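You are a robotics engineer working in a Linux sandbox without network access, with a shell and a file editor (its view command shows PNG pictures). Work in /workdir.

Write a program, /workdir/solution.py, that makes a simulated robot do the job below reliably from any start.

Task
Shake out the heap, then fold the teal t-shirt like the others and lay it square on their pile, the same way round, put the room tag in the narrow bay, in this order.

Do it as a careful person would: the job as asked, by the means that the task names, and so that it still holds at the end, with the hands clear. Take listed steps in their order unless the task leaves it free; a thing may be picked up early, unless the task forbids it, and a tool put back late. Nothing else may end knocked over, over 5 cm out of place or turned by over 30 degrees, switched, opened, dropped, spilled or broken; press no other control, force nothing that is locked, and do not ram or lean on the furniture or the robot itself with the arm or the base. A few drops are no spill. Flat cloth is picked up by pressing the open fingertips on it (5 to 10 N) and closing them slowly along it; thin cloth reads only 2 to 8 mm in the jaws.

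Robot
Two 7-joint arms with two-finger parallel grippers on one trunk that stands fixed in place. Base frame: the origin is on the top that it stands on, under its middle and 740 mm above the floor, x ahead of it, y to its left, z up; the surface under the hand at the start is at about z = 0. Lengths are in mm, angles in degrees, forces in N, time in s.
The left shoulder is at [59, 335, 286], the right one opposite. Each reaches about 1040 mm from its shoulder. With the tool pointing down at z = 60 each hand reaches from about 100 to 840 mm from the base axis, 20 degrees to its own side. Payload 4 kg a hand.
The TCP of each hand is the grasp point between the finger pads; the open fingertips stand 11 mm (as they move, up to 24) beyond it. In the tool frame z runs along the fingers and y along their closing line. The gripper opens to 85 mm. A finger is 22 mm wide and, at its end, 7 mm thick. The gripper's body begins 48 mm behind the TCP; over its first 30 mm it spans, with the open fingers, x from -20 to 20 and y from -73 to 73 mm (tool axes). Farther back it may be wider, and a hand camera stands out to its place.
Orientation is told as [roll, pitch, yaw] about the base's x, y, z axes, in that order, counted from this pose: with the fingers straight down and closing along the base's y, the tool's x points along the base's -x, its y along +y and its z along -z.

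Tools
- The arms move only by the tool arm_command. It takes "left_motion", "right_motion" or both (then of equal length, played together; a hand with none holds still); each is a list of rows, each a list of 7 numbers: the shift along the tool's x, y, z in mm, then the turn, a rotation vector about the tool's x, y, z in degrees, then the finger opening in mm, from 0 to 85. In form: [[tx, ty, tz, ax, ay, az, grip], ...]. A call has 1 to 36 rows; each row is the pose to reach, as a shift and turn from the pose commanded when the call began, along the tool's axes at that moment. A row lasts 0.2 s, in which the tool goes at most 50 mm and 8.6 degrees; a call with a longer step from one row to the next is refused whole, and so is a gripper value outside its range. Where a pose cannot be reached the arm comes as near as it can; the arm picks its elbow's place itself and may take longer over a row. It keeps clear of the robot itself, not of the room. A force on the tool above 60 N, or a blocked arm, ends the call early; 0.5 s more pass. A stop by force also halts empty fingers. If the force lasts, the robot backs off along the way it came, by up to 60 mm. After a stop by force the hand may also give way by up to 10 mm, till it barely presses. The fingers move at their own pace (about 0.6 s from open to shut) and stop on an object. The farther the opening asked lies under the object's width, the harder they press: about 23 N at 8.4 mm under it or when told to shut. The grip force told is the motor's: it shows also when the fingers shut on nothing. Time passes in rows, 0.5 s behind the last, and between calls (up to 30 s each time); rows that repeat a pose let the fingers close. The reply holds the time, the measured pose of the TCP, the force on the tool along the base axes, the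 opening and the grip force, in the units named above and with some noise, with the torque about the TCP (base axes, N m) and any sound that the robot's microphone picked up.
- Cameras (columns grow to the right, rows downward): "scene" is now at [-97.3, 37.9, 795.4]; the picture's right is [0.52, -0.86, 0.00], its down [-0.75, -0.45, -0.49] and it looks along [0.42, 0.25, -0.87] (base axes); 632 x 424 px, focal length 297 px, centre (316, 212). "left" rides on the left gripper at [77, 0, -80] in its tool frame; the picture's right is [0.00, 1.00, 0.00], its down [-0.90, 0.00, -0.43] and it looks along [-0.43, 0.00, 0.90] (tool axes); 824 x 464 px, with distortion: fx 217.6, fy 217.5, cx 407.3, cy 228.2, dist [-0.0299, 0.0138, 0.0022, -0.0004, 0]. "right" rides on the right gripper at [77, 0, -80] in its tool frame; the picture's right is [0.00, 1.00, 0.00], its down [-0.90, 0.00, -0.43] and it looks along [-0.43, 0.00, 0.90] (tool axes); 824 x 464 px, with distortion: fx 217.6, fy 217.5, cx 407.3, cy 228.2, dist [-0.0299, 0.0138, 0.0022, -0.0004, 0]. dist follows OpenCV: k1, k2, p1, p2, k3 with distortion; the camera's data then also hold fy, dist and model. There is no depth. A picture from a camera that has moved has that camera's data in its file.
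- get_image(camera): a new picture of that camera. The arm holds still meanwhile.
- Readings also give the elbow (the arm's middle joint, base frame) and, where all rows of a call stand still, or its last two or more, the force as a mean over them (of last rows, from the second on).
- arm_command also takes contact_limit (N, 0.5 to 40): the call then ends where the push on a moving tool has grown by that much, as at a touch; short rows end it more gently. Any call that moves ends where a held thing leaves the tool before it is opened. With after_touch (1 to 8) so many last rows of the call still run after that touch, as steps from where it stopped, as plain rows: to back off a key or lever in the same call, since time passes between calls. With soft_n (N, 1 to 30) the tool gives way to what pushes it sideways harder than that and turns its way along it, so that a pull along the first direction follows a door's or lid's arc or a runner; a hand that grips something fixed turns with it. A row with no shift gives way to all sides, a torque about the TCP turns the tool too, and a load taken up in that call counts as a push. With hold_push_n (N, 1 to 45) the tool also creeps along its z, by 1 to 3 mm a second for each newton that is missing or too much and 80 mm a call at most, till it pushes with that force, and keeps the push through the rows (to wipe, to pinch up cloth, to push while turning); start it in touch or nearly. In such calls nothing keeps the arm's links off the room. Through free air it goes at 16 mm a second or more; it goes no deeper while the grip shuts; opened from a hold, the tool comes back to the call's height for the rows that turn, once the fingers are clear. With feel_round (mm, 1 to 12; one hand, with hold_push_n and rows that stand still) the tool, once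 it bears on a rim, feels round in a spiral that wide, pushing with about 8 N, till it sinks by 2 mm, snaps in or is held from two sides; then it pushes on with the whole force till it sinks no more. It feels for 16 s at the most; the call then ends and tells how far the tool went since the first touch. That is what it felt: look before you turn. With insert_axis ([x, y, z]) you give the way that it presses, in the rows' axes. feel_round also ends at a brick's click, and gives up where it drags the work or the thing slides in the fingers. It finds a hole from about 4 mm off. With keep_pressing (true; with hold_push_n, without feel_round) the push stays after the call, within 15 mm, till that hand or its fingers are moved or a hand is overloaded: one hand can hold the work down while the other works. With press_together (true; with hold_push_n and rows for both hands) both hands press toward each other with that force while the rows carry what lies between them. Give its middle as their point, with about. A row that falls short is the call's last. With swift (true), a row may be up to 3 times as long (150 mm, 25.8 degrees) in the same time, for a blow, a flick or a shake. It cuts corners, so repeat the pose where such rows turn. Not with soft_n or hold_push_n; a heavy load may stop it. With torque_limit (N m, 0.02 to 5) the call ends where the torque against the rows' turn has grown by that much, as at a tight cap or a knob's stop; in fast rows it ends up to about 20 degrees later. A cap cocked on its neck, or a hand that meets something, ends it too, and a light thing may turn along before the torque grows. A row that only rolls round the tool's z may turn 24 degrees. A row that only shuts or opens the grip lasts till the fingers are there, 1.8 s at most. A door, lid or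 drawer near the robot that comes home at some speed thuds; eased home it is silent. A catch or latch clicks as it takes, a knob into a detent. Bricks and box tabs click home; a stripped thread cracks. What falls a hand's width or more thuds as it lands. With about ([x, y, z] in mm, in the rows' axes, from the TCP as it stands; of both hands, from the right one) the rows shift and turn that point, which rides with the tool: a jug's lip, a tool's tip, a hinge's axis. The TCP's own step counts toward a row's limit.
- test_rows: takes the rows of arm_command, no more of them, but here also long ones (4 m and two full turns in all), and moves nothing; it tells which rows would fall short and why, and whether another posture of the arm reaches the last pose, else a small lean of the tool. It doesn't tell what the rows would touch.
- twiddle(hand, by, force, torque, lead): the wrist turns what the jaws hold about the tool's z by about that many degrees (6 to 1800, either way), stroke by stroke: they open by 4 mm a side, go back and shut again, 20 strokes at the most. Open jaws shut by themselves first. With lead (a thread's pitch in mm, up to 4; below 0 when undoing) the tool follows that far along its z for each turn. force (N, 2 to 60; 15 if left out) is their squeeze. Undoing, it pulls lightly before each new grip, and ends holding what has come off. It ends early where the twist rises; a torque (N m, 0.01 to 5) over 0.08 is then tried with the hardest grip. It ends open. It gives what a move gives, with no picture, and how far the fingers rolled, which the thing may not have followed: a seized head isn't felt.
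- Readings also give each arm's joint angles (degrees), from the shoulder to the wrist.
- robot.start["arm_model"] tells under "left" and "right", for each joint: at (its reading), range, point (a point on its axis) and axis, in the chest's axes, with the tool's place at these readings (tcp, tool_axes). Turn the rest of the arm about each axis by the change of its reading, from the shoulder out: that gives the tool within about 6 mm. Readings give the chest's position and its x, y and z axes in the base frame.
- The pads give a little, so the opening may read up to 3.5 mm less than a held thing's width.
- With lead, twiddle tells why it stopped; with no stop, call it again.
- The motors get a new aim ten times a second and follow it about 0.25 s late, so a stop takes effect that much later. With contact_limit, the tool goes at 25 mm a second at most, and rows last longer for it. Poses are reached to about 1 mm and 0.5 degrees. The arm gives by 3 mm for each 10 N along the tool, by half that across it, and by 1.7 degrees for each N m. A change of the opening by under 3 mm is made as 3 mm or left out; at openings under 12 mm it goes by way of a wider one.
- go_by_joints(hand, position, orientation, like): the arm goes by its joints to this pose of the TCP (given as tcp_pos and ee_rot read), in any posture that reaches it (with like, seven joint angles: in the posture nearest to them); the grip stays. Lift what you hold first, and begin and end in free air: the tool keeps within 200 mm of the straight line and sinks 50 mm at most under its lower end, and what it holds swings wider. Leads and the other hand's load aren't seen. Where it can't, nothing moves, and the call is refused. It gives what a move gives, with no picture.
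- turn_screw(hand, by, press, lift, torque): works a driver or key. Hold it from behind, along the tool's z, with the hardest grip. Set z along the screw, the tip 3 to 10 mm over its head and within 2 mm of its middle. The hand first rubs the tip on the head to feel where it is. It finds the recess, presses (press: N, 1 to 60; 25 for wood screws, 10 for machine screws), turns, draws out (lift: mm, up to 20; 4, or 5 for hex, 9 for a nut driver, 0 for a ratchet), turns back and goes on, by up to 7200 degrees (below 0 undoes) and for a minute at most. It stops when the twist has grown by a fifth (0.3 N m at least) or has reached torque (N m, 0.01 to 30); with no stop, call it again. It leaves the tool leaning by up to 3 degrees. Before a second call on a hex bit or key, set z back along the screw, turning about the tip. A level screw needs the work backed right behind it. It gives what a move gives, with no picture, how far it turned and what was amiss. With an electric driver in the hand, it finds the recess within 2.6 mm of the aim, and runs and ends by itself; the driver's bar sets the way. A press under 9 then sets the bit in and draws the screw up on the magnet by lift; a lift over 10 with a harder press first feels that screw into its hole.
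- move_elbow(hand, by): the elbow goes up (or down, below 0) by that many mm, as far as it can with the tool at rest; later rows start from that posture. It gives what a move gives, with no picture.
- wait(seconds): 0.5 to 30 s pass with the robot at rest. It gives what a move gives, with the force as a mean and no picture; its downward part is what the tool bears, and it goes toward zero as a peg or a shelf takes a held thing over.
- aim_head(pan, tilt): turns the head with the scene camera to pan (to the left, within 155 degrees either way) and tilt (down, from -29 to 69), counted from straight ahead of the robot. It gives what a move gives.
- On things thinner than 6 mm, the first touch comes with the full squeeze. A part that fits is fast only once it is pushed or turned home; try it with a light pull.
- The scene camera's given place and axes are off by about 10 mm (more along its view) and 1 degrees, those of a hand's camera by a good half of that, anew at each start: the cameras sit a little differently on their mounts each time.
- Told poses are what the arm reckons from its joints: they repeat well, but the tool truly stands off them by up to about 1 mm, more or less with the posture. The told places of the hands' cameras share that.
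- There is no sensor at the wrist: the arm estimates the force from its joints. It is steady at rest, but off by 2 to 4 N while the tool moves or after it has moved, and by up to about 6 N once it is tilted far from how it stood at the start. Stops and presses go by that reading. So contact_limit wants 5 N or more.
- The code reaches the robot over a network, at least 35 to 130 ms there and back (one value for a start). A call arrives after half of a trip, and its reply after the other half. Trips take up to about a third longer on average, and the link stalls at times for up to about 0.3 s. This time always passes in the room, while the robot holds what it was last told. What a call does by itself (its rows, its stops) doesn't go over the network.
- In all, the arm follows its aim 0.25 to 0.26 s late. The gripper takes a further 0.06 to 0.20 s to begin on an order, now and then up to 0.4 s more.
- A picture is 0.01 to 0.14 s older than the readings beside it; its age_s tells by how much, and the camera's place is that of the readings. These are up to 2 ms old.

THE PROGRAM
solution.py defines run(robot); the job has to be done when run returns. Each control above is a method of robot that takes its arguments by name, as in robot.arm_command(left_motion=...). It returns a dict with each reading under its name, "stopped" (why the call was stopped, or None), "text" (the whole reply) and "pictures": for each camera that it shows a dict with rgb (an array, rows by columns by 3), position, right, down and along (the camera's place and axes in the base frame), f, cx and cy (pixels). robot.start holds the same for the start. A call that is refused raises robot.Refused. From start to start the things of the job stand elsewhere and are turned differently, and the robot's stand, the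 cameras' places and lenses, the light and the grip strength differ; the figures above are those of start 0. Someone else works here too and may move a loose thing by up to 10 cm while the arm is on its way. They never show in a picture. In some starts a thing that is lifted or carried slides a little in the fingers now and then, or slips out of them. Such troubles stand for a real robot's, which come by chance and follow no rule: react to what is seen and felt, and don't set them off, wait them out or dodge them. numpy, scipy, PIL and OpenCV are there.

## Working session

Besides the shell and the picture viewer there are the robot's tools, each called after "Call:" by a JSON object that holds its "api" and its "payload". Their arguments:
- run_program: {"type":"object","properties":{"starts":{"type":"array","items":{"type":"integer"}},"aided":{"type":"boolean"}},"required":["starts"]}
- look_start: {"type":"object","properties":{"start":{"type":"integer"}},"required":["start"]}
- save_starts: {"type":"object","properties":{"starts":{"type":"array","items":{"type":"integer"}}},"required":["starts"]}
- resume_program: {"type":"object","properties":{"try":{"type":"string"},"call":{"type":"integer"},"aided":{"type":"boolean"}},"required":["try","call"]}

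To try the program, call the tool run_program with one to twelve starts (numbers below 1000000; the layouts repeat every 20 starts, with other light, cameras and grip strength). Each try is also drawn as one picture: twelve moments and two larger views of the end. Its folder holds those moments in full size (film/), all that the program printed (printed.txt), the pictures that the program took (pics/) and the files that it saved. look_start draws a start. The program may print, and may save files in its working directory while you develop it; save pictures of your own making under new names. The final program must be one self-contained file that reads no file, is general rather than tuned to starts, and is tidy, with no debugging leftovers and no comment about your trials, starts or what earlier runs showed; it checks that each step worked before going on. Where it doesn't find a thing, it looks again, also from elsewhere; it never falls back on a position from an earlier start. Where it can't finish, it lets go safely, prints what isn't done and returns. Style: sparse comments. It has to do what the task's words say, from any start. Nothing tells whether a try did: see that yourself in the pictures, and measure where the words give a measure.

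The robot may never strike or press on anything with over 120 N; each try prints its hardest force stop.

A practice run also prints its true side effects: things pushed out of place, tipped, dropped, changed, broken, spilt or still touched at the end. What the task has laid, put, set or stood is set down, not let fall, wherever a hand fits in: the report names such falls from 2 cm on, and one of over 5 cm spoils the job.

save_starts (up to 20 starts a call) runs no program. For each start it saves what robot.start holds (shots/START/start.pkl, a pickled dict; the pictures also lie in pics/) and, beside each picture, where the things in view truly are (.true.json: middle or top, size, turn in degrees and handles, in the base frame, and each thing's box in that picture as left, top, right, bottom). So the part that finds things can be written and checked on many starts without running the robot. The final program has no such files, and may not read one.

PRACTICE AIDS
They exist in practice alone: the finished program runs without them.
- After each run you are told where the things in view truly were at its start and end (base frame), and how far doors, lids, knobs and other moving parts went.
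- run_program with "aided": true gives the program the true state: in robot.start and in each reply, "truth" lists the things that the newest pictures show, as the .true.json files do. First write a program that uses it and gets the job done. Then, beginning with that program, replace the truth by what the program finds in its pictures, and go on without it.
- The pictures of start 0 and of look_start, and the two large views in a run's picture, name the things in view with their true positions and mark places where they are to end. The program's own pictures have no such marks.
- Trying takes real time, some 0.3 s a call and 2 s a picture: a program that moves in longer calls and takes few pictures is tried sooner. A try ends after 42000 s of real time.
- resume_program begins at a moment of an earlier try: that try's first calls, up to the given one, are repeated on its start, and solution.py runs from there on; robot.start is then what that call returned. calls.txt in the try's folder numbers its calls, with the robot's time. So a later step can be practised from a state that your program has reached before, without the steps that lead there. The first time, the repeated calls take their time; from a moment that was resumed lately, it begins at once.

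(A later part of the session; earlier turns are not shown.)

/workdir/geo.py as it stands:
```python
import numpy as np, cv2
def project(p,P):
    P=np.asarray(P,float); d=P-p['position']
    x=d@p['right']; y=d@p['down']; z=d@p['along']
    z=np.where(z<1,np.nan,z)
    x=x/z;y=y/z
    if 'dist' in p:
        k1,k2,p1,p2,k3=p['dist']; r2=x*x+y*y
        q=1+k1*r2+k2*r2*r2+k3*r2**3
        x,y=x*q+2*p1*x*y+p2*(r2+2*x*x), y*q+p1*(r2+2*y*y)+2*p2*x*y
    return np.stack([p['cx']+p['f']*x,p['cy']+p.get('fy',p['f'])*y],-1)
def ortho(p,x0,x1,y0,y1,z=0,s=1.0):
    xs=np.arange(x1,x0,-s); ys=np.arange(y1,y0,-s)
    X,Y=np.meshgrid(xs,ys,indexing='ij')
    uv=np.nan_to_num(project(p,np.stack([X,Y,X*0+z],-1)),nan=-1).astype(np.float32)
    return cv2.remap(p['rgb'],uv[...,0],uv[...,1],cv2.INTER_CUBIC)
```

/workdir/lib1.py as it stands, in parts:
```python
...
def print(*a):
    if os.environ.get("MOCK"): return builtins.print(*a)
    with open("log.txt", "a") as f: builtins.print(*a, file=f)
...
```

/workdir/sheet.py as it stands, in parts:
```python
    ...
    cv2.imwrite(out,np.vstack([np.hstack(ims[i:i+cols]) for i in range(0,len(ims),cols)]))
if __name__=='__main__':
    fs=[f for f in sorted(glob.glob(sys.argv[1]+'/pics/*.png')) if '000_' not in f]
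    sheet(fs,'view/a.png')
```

View /workdir/view/a.png

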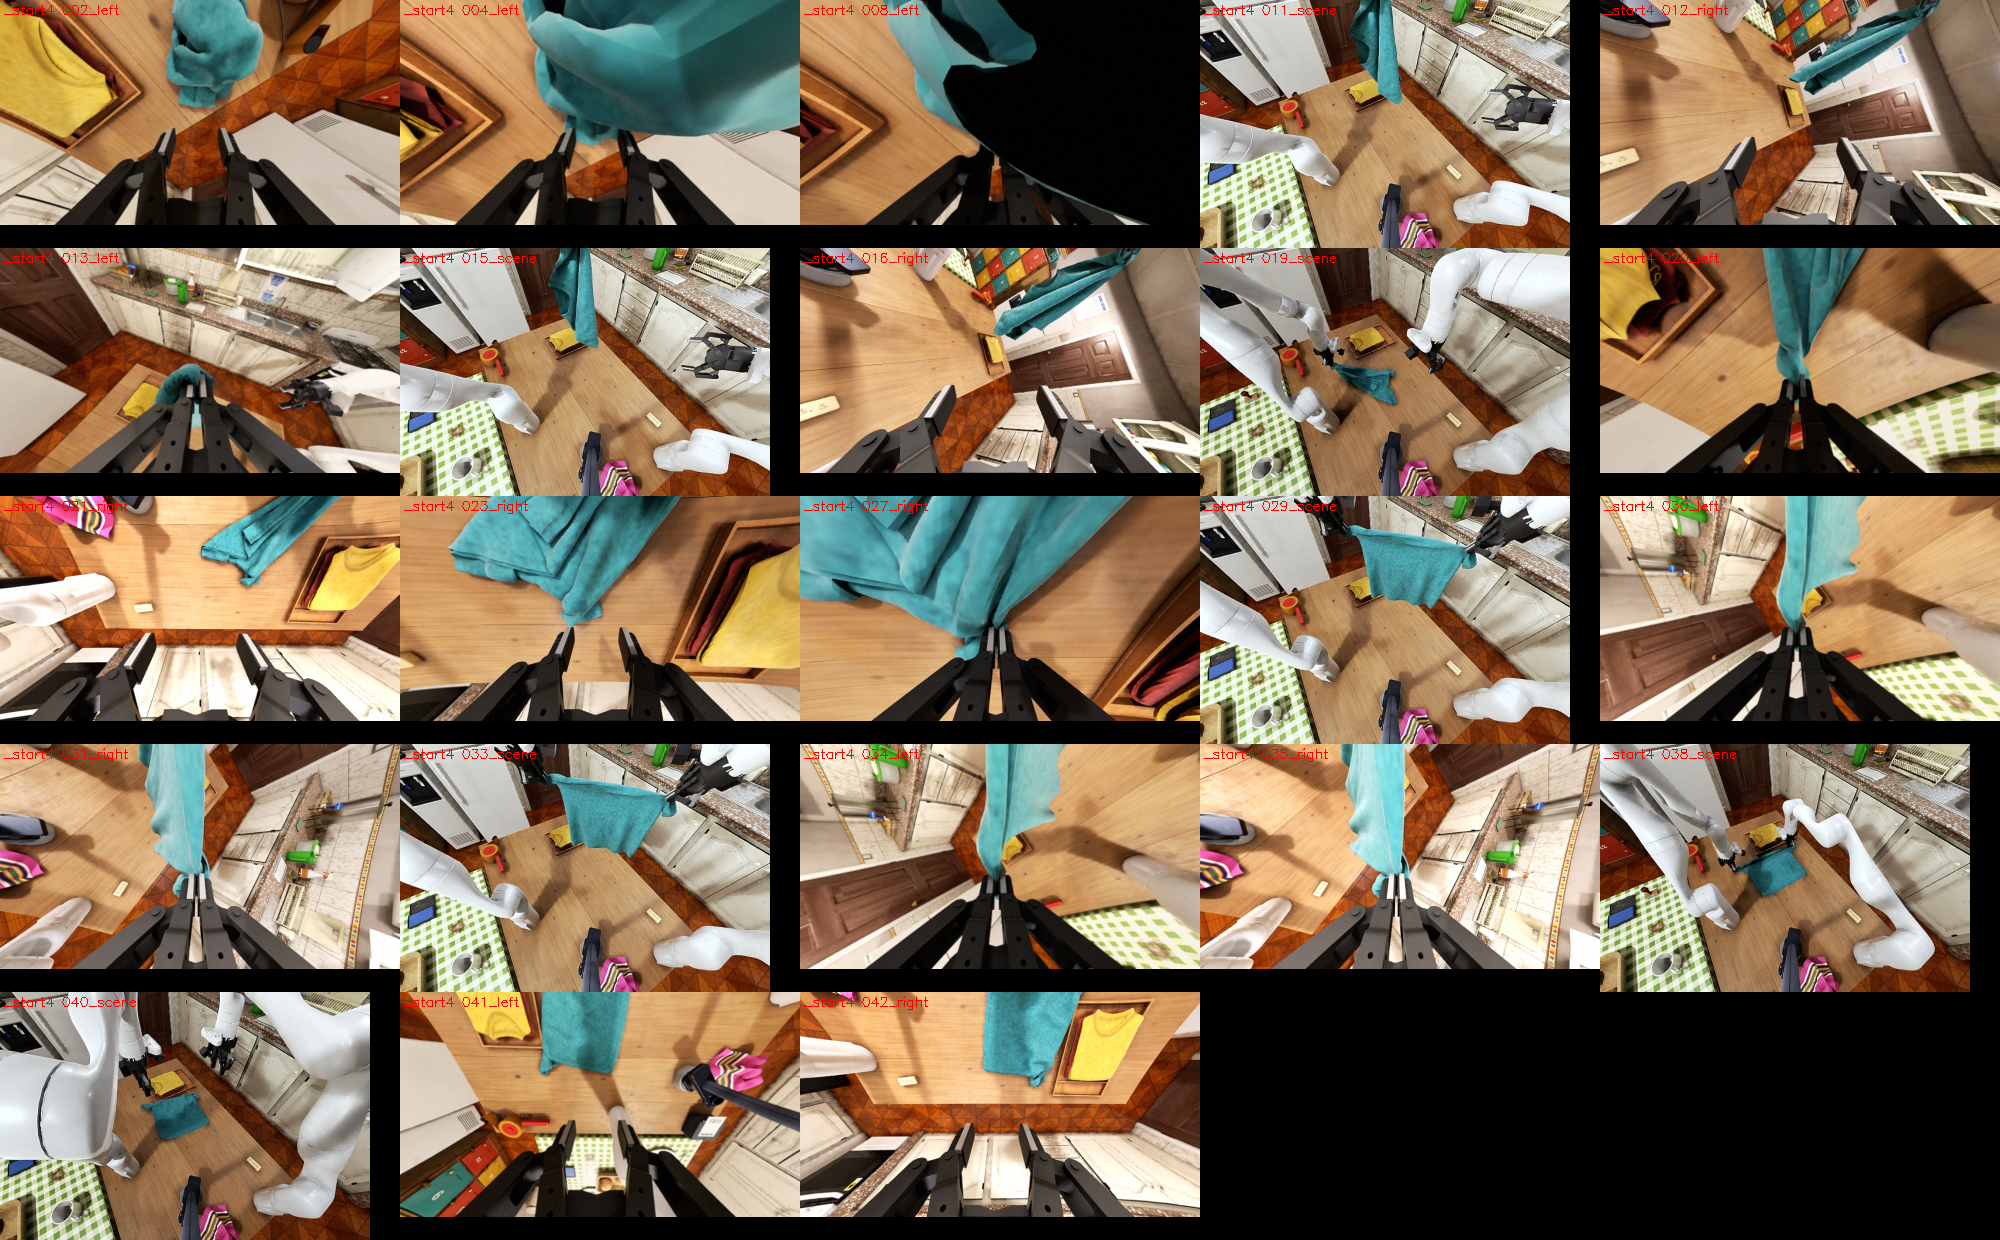

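```bash
cd /workdir; cat >> geo.py <<'E'
import json,glob
def load(f):
    f=f[:-4] if f.endswith('.png') else f
    p={k:(np.array(v) if isinstance(v,list) else v) for k,v in json.load(open(f+'.json')).items()}
    p['rgb']=cv2.imread(f+'.png')[:,:,::-1].copy();return p
def ortho_uv(p,u0,u1,v0,v1,z=0,s=1.0):
    U,V=np.meshgrid(np.arange(u1,u0,-s),np.arange(v1,v0,-s),indexing='ij')
    uv=np.nan_to_num(project(p,np.stack([(U-V)/2**.5,(U+V)/2**.5,U*0+z],-1)),nan=-1).astype(np.float32)
    return cv2.remap(p['rgb'],uv[...,0],uv[...,1],cv2.INTER_CUBIC)
def touv(P):
    P=np.asarray(P,float);return np.stack([(P[...,0]+P[...,1])/2**.5,(P[...,1]-P[...,0])/2**.5],-1)
E
python3 - <<'E'
import re,ast
from geo import *
rows=[]
for s in (4,6,7,8,12,16):
    d=f'runs/005_start{s}'
    L=[l for l in open(d+'/log.txt') if l.startswith('LOOK')]
    K=[np.array(ast.literal_eval(re.search(r'\[\[.*\]\]',l).group(0))) for l in L]
    fs=sorted(glob.glob(d+'/pics/*.png'))[3:]
    col=[]
    for f,k in ((fs[8],K[5]),(fs[11],K[6]),(fs[20],K[-1])):
        im=ortho_uv(load(f),100,680,-400,180,5,1.75)[:,:,::-1].copy()
        for i,q in enumerate(touv(k)):
            P=(int((180-q[1])/1.75),int((680-q[0])/1.75));cv2.circle(im,P,2,(0,0,255),-1);cv2.putText(im,'0123N'[i],P,0,0.5,(0,0,255),2)
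        cv2.putText(im,str(s),(5,20),0,0.7,(255,255,255),2);col.append(im)
    rows.append(np.vstack(col))
    print(s,[l.strip()[-95:] for l in (L[4],L[8])], [l.strip() for l in open(d+'/log.txt') if l.startswith('span')])
cv2.imwrite('view/a.png',np.hstack(rows))
E
for s in 6 7 8 12 16; do echo $s; grep -E "^MOVE" runs/005_start$s/log.txt | sed -n '4p;10p;11p' | cut -c1-150; done
```

```text
4 [' [[421, 69, 259], [527, 132, 422], [423, 134, 663], [480, 162, 269], [393, 225, 493]] 0.1 694.0', '[372, -90, 274], [364, 175, 283], [391, 250, 532], [392, -135, 533], [401, 41, 451]] 0.16 564.0'] ['span 417.6981445972677 length 420.29999999999995 low 0']
6 [' [[399, 67, 260], [510, 161, 421], [424, 129, 661], [484, 143, 270], [416, 230, 497]] 0.1 694.0', '[[381, -48, 214], [360, 256, 260], [386, 254, 529], [382, -136, 535], [429, 72, 428]] 0.2 563.0'] ['span 415.52978232612884 length 418.0 low 0']
7 [' [[417, 68, 261], [504, 175, 420], [424, 130, 659], [484, 153, 272], [398, 222, 495]] 0.1 695.0', '[377, -137, 547], [435, 45, 352], [382, 258, 529], [401, -31, 235], [399, 201, 341]] 0.22 561.0'] ['span 424.6730742583052 length 416.9 low 0']
8 ['[[467, 171, 423], [407, 80, 269], [428, 125, 292], [425, 139, 678], [498, 168, 496]] 0.12 693.0', '[368, 48, 359], [373, -153, 494], [381, -125, 530], [380, 219, 544], [412, 66, 412]] 0.21 561.0'] ['span 384.031483084395 length 405.29999999999995 low 1']
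12 ['[[493, 102, 425], [375, 125, 265], [427, 132, 286], [433, 137, 673], [497, 98, 490]] 0.11 692.0', '[364, 45, 364], [371, -166, 479], [383, -120, 534], [387, 225, 541], [434, 53, 434]] 0.21 563.0'] ['span 389.74471131754956 length 409.70000000000005 low 1']
16 ['[[461, 183, 428], [422, 79, 273], [423, 136, 297], [429, 140, 677], [495, 174, 499]] 0.11 696.0', '[368, 55, 356], [381, -126, 541], [390, -17, 240], [385, 230, 539], [422, 198, 351]] 0.19 560.0'] ['span 409.39601854439184 length 402.5 low 1']
6
MOVE 7  t=13.0 real 424  l [632, 615, 27] err 3 w 4.4 F [-0.1, 0.4, 3.3]
MOVE 7  t=38.5 real 98  r [440, 99, 26] err 3 w 3.2 F [1.6, -0.1, 2.9]
MOVE 15  t=43.0 real 157  l [369, 254, 560] err 1 w 4.0 F [0.1, 0.8, 0.0] r [369, -135, 557] err 4 w 3.2 F [0.8, 0.4, -6.1]
7
MOVE 7  t=7.5 real 193  l [628, 604, 27] err 5 w 4.4 F [0.4, 0.5, 6.6]
MOVE 7  t=37.0 real 241  r [272, 17, 25] err 3 w 3.1 F [-0.9, 1.1, 6.7]
MOVE 14  t=41.2 real 247  l [369, 256, 560] err 2 w 3.9 F [-0.3, 0.1, -1.8] r [370, -136, 559] err 2 w 3.1 F [-0.5, -0.7, -0.5]
8
MOVE 10 {'hold_push_n': 7} t=16.2 real 493  l [458, 624, 27] err 2 w 6.9 F [-1.3, -3.1, 7.0]
MOVE 10 {'hold_push_n': 7} t=40.4 real 173  r [338, 96, 29] err 3 w 8.7 F [0.6, 1.2, 6.4]
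MOVE 15  t=44.8 real 212  l [368, 238, 559] err 3 w 6.4 F [-0.1, -2.3, -0.5] r [370, -116, 557] err 4 w 8.1 F [0.8, 0.7, 0.7]
12
MOVE 7  t=14.7 real 463  l [432, 631, 28] err 4 w 7.5 F [0.3, -2.4, 4.9]
MOVE 7  t=37.5 real 133  r [344, 109, 28] err 5 w 9.5 F [1.2, 1.8, 6.3]
MOVE 15  t=41.2 real 168  l [370, 243, 561] err 2 w 7.2 F [-0.6, -2.9, -2.8] r [372, -118, 558] err 4 w 9.2 F [-2.1, 0.9, -1.3]
16
MOVE 7  t=14.6 real 426  l [434, 616, 27] err 5 w 6.5 F [-0.1, -1.2, 9.0]
MOVE 7  t=41.6 real 279  r [308, 59, 26] err 4 w 4.3 F [-0.1, 1.5, 5.9]
MOVE 15  t=45.5 real 170  l [368, 249, 560] err 3 w 4.8 F [1.0, -0.3, 0.5] r [372, -127, 558] err 5 w 4.1 F [-2.0, 2.7, -1.0]
```

View /workdir/view/a.png

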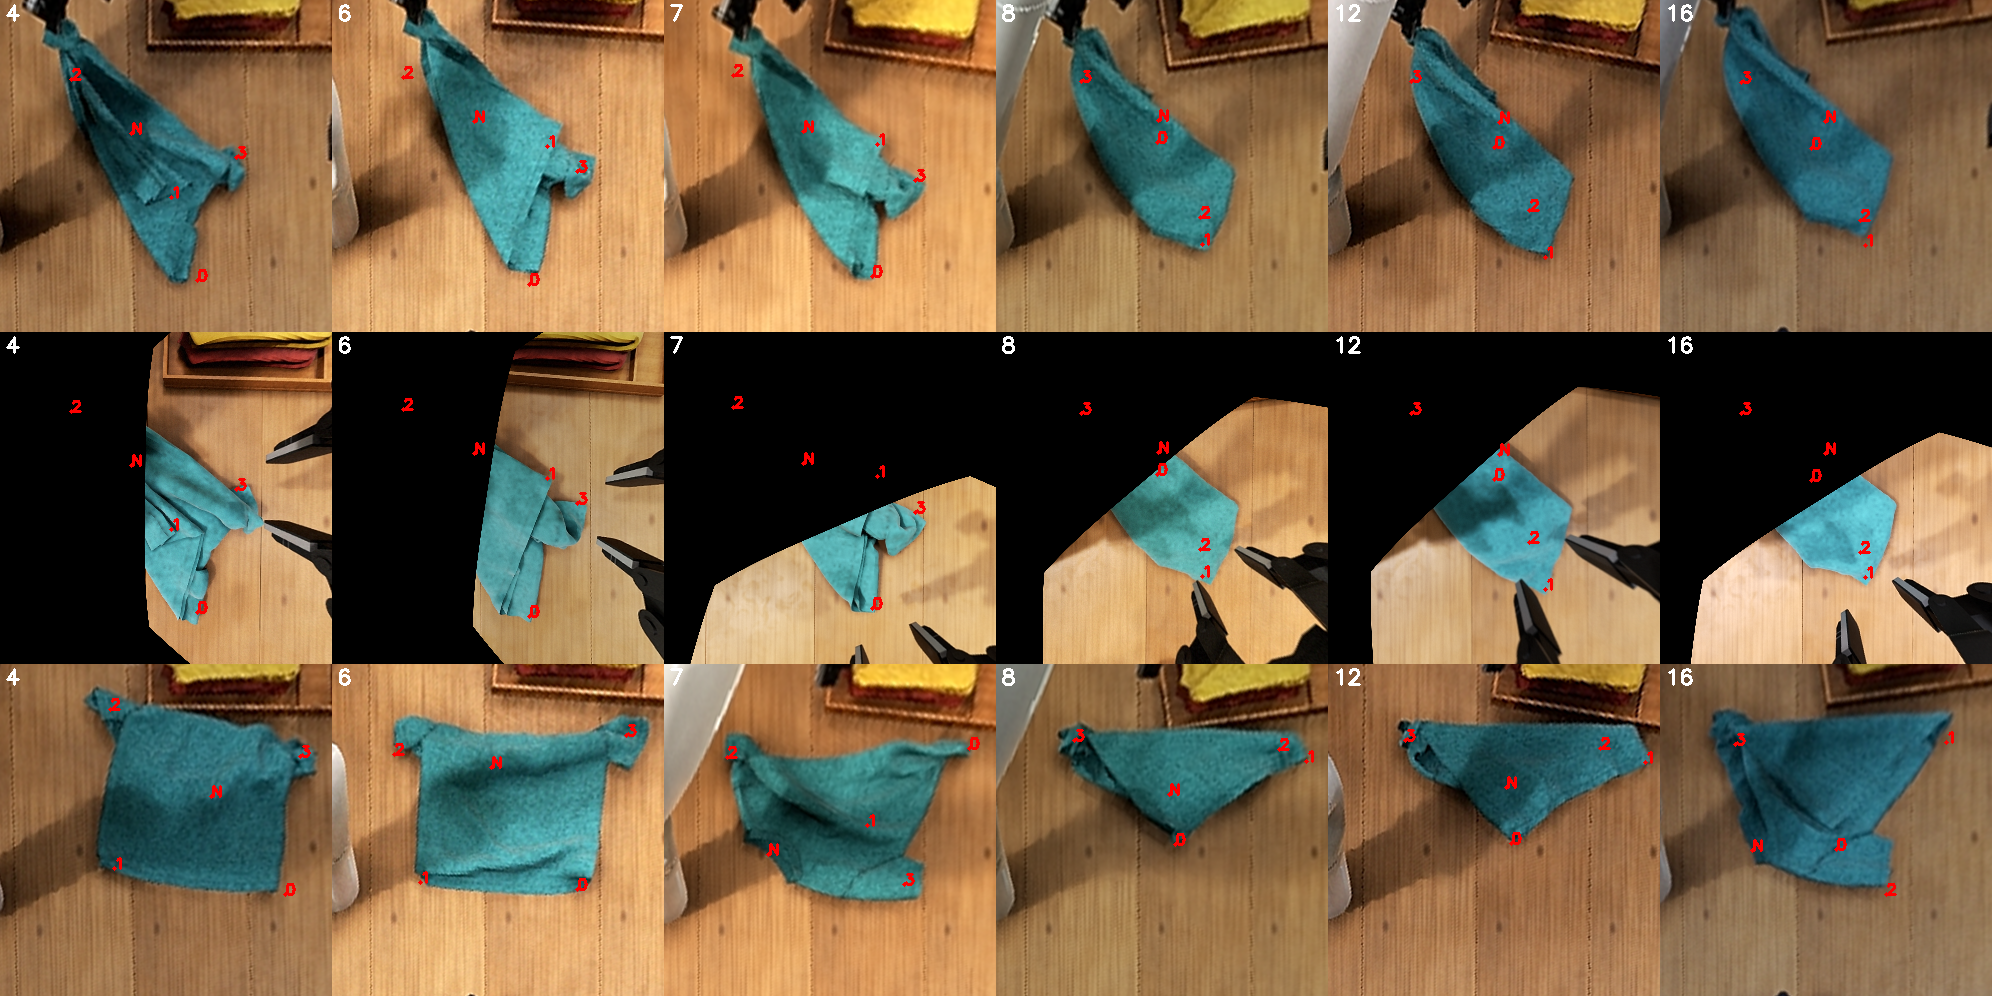

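```bash
cd /workdir; python3 - <<'E'
from geo import *
ims=[]
for s in (6,7,16):
    d=f'runs/005_start{s}'
    fs=sorted(glob.glob(d+'/pics/*.png'))[3:]
    a=ortho_uv(load(fs[21]),230,630,-380,170,5,0.85); b=ortho_uv(load(fs[22]),230,630,-380,170,5,0.85)
    ims.append(np.vstack([a,b])[:,:,::-1])
cv2.imwrite('view/a.png',np.hstack(ims))
E
```

```text
(no output)
```

View /workdir/view/a.png

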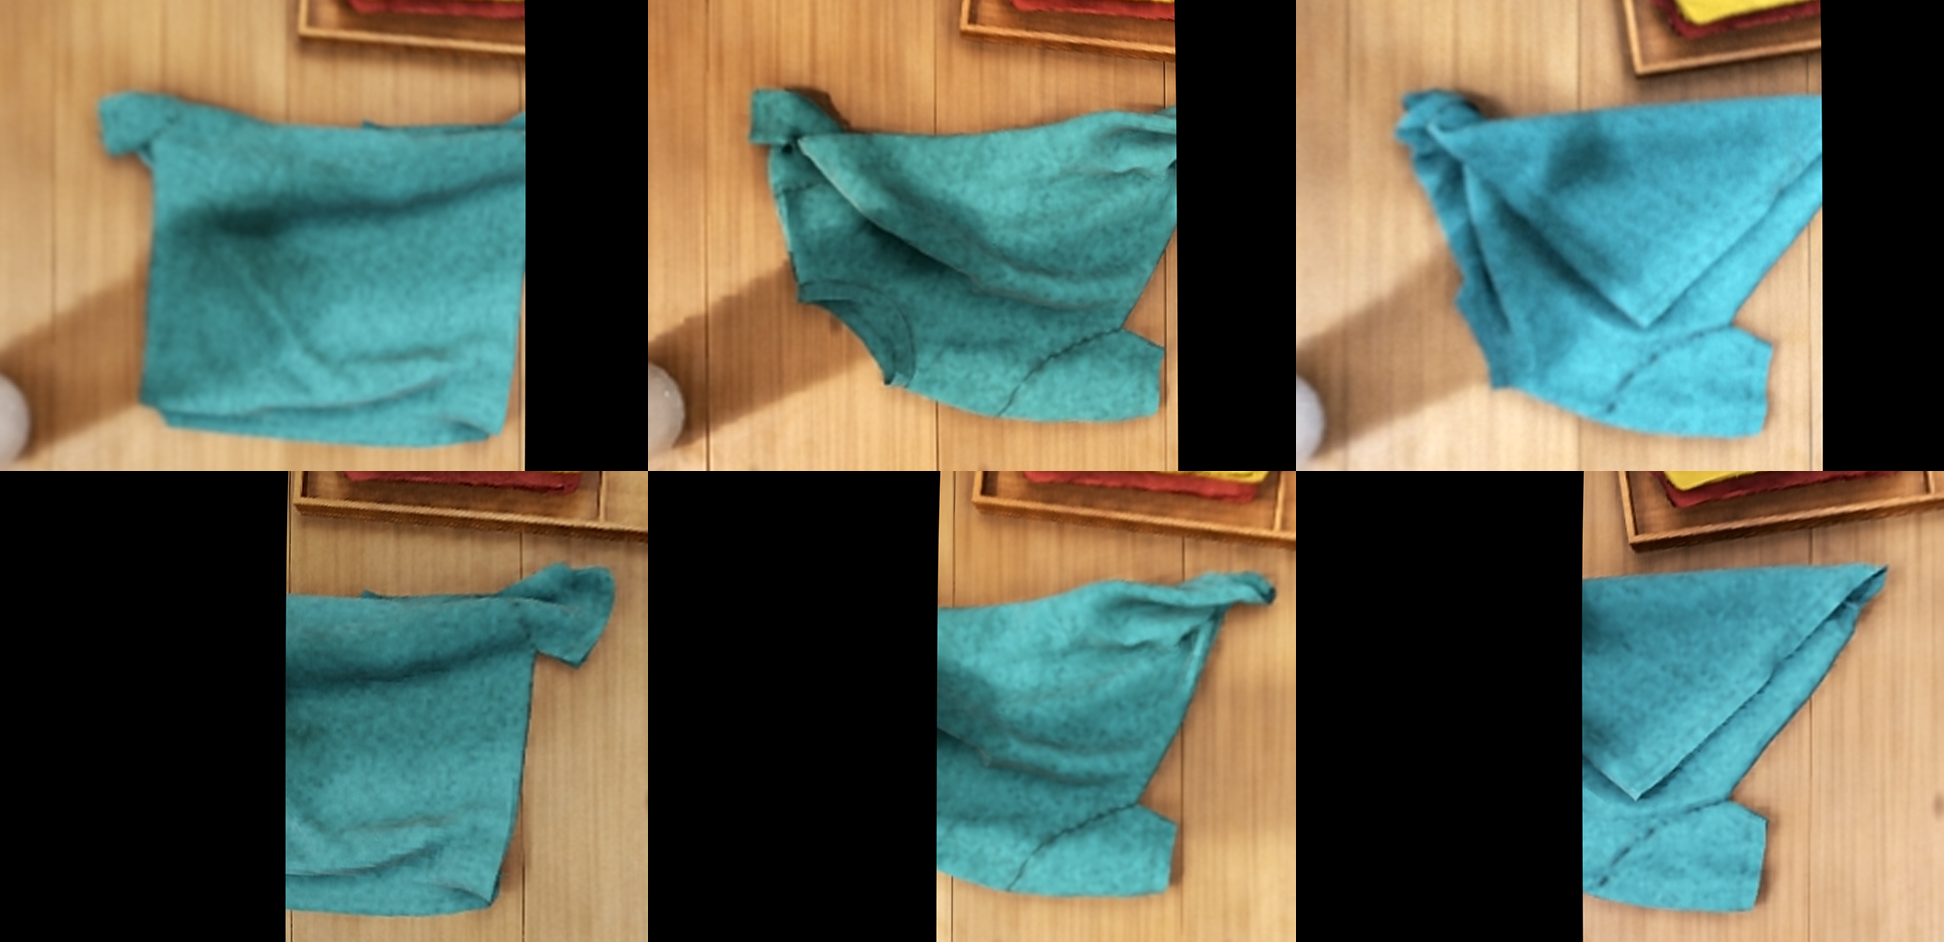

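```bash
cd /workdir; cat > calib_test.py <<'E'
import sys,time,itertools
from geo import *
from scipy.spatial.transform import Rotation as Rot
from scipy.optimize import least_squares
import pickle
X0,Y0,CELL,NX,NY=-100,-450,1.5,700,800
GX,GY=np.meshgrid(X0+CELL*np.arange(NX),Y0+CELL*np.arange(NY),indexing='ij')
def corrected(p,c):
    A=np.array([p['right'],p['down'],p['along']]).T
    q=dict(p);q['position']=p['position']+A@c[:3]
    q['right'],q['down'],q['along']=(A@Rot.from_rotvec(c[3:],degrees=True).as_matrix()).T
    return q
def rays(p,uv):
    K=np.array([[p['f'],0,p['cx']],[0,p.get('fy',p['f']),p['cy']],[0,0,1]])
    n=cv2.undistortPoints(np.asarray(uv,float).reshape(-1,1,2),K,p.get('dist')).reshape(-1,2)
    return np.c_[n,np.ones(len(n))]
def ground(p,r,z=0):
    d=r@np.array([p['right'],p['down'],p['along']])
    return (p['position']+d*((z-p['position'][2])/d[:,2])[:,None])[:,:2]
def top(p,z=0):
    uv=np.nan_to_num(project(p,np.stack([GX,GY,GX*0+z],-1)),nan=-9).astype(np.float32)
    h,w=p['rgb'].shape[:2]
    ok=(uv[...,0]>2)&(uv[...,0]<w-3)&(uv[...,1]>2)&(uv[...,1]<h-3)
    far=np.hypot(GX-p['position'][0],GY-p['position'][1])<1.3*p['position'][2]
    return cv2.remap(p['rgb'],uv[...,0],uv[...,1],cv2.INTER_CUBIC),ok&far
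def grain(p):
    im,ok=top(p)
    f=cv2.GaussianBlur(im.astype(np.float32),(0,0),1.2)+4
    ch=np.stack([np.log(f[...,0]/f[...,1]),np.log(f[...,1]/f[...,2])],-1)
    warm=ok&(ch[...,0]>0.05)&(ch[...,0]<0.55)&(ch[...,1]>0.1)&(ch[...,1]<0.8)&(f[...,0]>70)
    med=np.median(ch[warm],0)
    wood=ok&(np.abs(ch[...,0]-med[0])<0.12)&(np.abs(ch[...,1]-med[1])<0.2)
    wood=cv2.morphologyEx(wood.astype(np.uint8),cv2.MORPH_CLOSE,np.ones((7,7)))
    g=np.log(f[...,1]);g=g-cv2.GaussianBlur(g,(0,0),6)
    return g,cv2.erode(wood,np.ones((45,45)))
def matches(a,b,H=20,S=16):
    m=a[1]&b[1]; m[:H+S+1]=0;m[-H-S-1:]=0;m[:,:H+S+1]=0;m[:,-H-S-1:]=0
    pts=cv2.goodFeaturesToTrack(a[0],60,0.02,22,mask=m,blockSize=15)
    out=[]
    for c,r in ([] if pts is None else pts.reshape(-1,2).astype(int)):
        s=cv2.matchTemplate(b[0][r-H-S:r+H+S+1,c-H-S:c+H+S+1],a[0][r-H:r+H+1,c-H:c+H+1],cv2.TM_CCOEFF_NORMED)
        i,j=np.unravel_index(s.argmax(),s.shape);best=s[i,j]
        if not(0<i<2*S and 0<j<2*S):continue
        di=(s[i+1,j]-s[i-1,j])/(4*best-2*s[i+1,j]-2*s[i-1,j]);dj=(s[i,j+1]-s[i,j-1])/(4*best-2*s[i,j+1]-2*s[i,j-1])
        s[max(i-4,0):i+5,max(j-4,0):j+5]=-1
        if best>0.6 and best-s.max()>0.06: out.append([GX[r,c],GY[r,c],GX[r,c]+CELL*(i+di-S),GY[r,c]+CELL*(j+dj-S)])
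    return np.array(out).reshape(-1,4)
def calibrate(views):
    names=['left','right','scene'];c=np.zeros((3,6))
    for it in range(2):
        cur=[corrected(p,c[names.index(n)]) for n,p in views];G=[grain(p) for p in cur];obs=[]
        for i,j in itertools.combinations(range(len(views)),2):
            m=matches(G[i],G[j])
            if len(m): obs.append((i,j,rays(cur[i],project(cur[i],np.c_[m[:,:2],0*m[:,0]])),rays(cur[j],project(cur[j],np.c_[m[:,2:],0*m[:,0]]))))
        def res(x,prior=True):
            x=x.reshape(3,6);P=[corrected(p,x[names.index(n)]) for n,p in views]
            return np.concatenate([(ground(P[i],a)-ground(P[j],b)).ravel() for i,j,a,b in obs]+([(x/[8,8,8,.8,.8,.8]).ravel()] if prior else []))
        r0=res(c.ravel(),False)
        c=least_squares(res,c.ravel(),loss='soft_l1' if it==0 else 'cauchy',f_scale=1.0).x.reshape(3,6)
        r=res(c.ravel(),False);print('  n',len(r)//2,'med before %.1f after %.2f'%(np.median(np.abs(r0)),np.median(np.abs(r))),'inl %.2f'%np.mean(np.abs(r)<2))
    return c
if __name__=='__main__':
  for s in (4,6,7,8,12,16):
    d=f'runs/005_start{s}';fs=sorted(glob.glob(d+'/pics/*.png'))
    use=fs[:3]+[fs[3+k] for k in (0,10,20,21,22)]
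    views=[(f.split('_')[-1][:-4],load(f)) for f in use if 'scene' not in f]
    t=time.time();c=calibrate(views);print(s,np.round(c[:2],1).tolist(),'%.1fs'%(time.time()-t))
    tag=[t for t in json.load(open(f'shots/{s}/pics/000_scene.true.json'))['things'] if 'tag' in t['name']][0]['centre']
    p=load(fs[-1])
    for q in (p,corrected(p,c[1])):
        im=ortho(q,tag[0]-70,tag[0]+70,tag[1]-70,tag[1]+70,17).astype(float);b=cv2.GaussianBlur(im[...,1],(0,0),1)
        m=(b>(np.median(b)+np.percentile(b,95))/2).astype(np.uint8);k=max(cv2.findContours(m,0,1)[0],key=cv2.contourArea);print('    tag',np.round(np.array(cv2.minAreaRect(k)[0])-70,1),np.round(cv2.minAreaRect(k)[1]))
E
python3 calib_test.py
```

```text
  n 194 med before 2.9 after 0.64 inl 0.92
  n 192 med before 0.4 after 0.36 inl 0.95
4 [[1.6, -2.6, -0.5, -0.4, 0.1, -0.2], [0.9, -2.7, 6.7, 0.4, 0.4, -0.6]] 1.1s
    tag [4.8 8. ] [76. 32.]
    tag [-2.9  0.3] [74. 31.]
  n 216 med before 2.7 after 0.57 inl 0.93
  n 227 med before 0.4 after 0.42 inl 0.93
6 [[-5.6, -1.6, 2.8, 0.1, 0.1, -0.3], [3.6, -2.9, -2.8, -0.5, -0.1, 0.3]] 1.0s
    tag [1.4 2.1] [74. 31.]
    tag [-1.1  2.3] [74. 32.]
  n 133 med before 4.4 after 0.38 inl 0.95
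  n 135 med before 0.3 after 0.22 inl 0.98
7 [[3.8, 1.7, -6.7, 0.1, -0.1, 0.1], [-0.5, -3.4, -7.6, 0.2, 0.2, -0.2]] 0.9s
    tag [ 1.2 -6.2] [73. 32.]
    tag [-0.4 -0.1] [73. 31.]
  n 223 med before 4.3 after 0.64 inl 0.93
  n 237 med before 0.3 after 0.30 inl 0.95
8 [[2.9, -3.6, 4.4, 0.4, -0.1, 0.0], [-0.8, -0.2, -13.0, -0.1, 0.1, -0.6]] 1.0s
    tag [-11.6  -9.9] [71. 31.]
    tag [-3.  -1.6] [73. 32.]
  n 158 med before 3.8 after 0.49 inl 0.92
  n 162 med before 0.4 after 0.36 inl 0.92
12 [[4.1, -0.9, 0.9, -0.6, 0.1, -0.1], [1.1, 2.9, 10.7, 0.1, -0.0, 0.2]] 0.9s
    tag [4.1 7. ] [75. 33.]
    tag [ 0.3 -1.7] [73. 32.]
  n 183 med before 5.5 after 0.46 inl 0.91
  n 173 med before 0.4 after 0.26 inl 0.96
16 [[2.7, -0.5, -1.4, 0.5, -0.8, -0.2], [5.8, 4.8, 2.3, -0.3, 0.2, -0.0]] 0.9s
    tag [-2.3 11.3] [73. 31.]
    tag [-1.5  0.5] [73. 31.]
```

```bash
cd /workdir; python3 - <<'E'
from geo import *
ims=[]
for f,box in (('runs/005_start7/pics/041_left',(500,0,824,330)),('runs/005_start7/pics/021_right',(0,0,324,330)),('runs/002_start1/pics/013_right',(420,0,744,330))):
    p=load(f);im=cv2.resize(p['rgb'][:,:,::-1],None,fx=2,fy=2,interpolation=cv2.INTER_CUBIC)
    for z in (0,100,200,300,400,500):
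        a=np.linspace(0,6.3,30);q=project(p,np.c_[50*np.cos(a),50*np.sin(a),a*0+z])*2
        if np.isfinite(q).all() and np.abs(q).max()<5000: cv2.polylines(im,[q.astype(np.int32)],False,(0,255,0),1);cv2.putText(im,str(z),tuple(q[0].astype(int)),0,0.5,(0,0,255),1)
    ims.append(im[box[1]*2:box[3]*2,box[0]*2:box[2]*2])
cv2.imwrite('view/a.png',np.hstack(ims))
E
```

```text
(no output)
```

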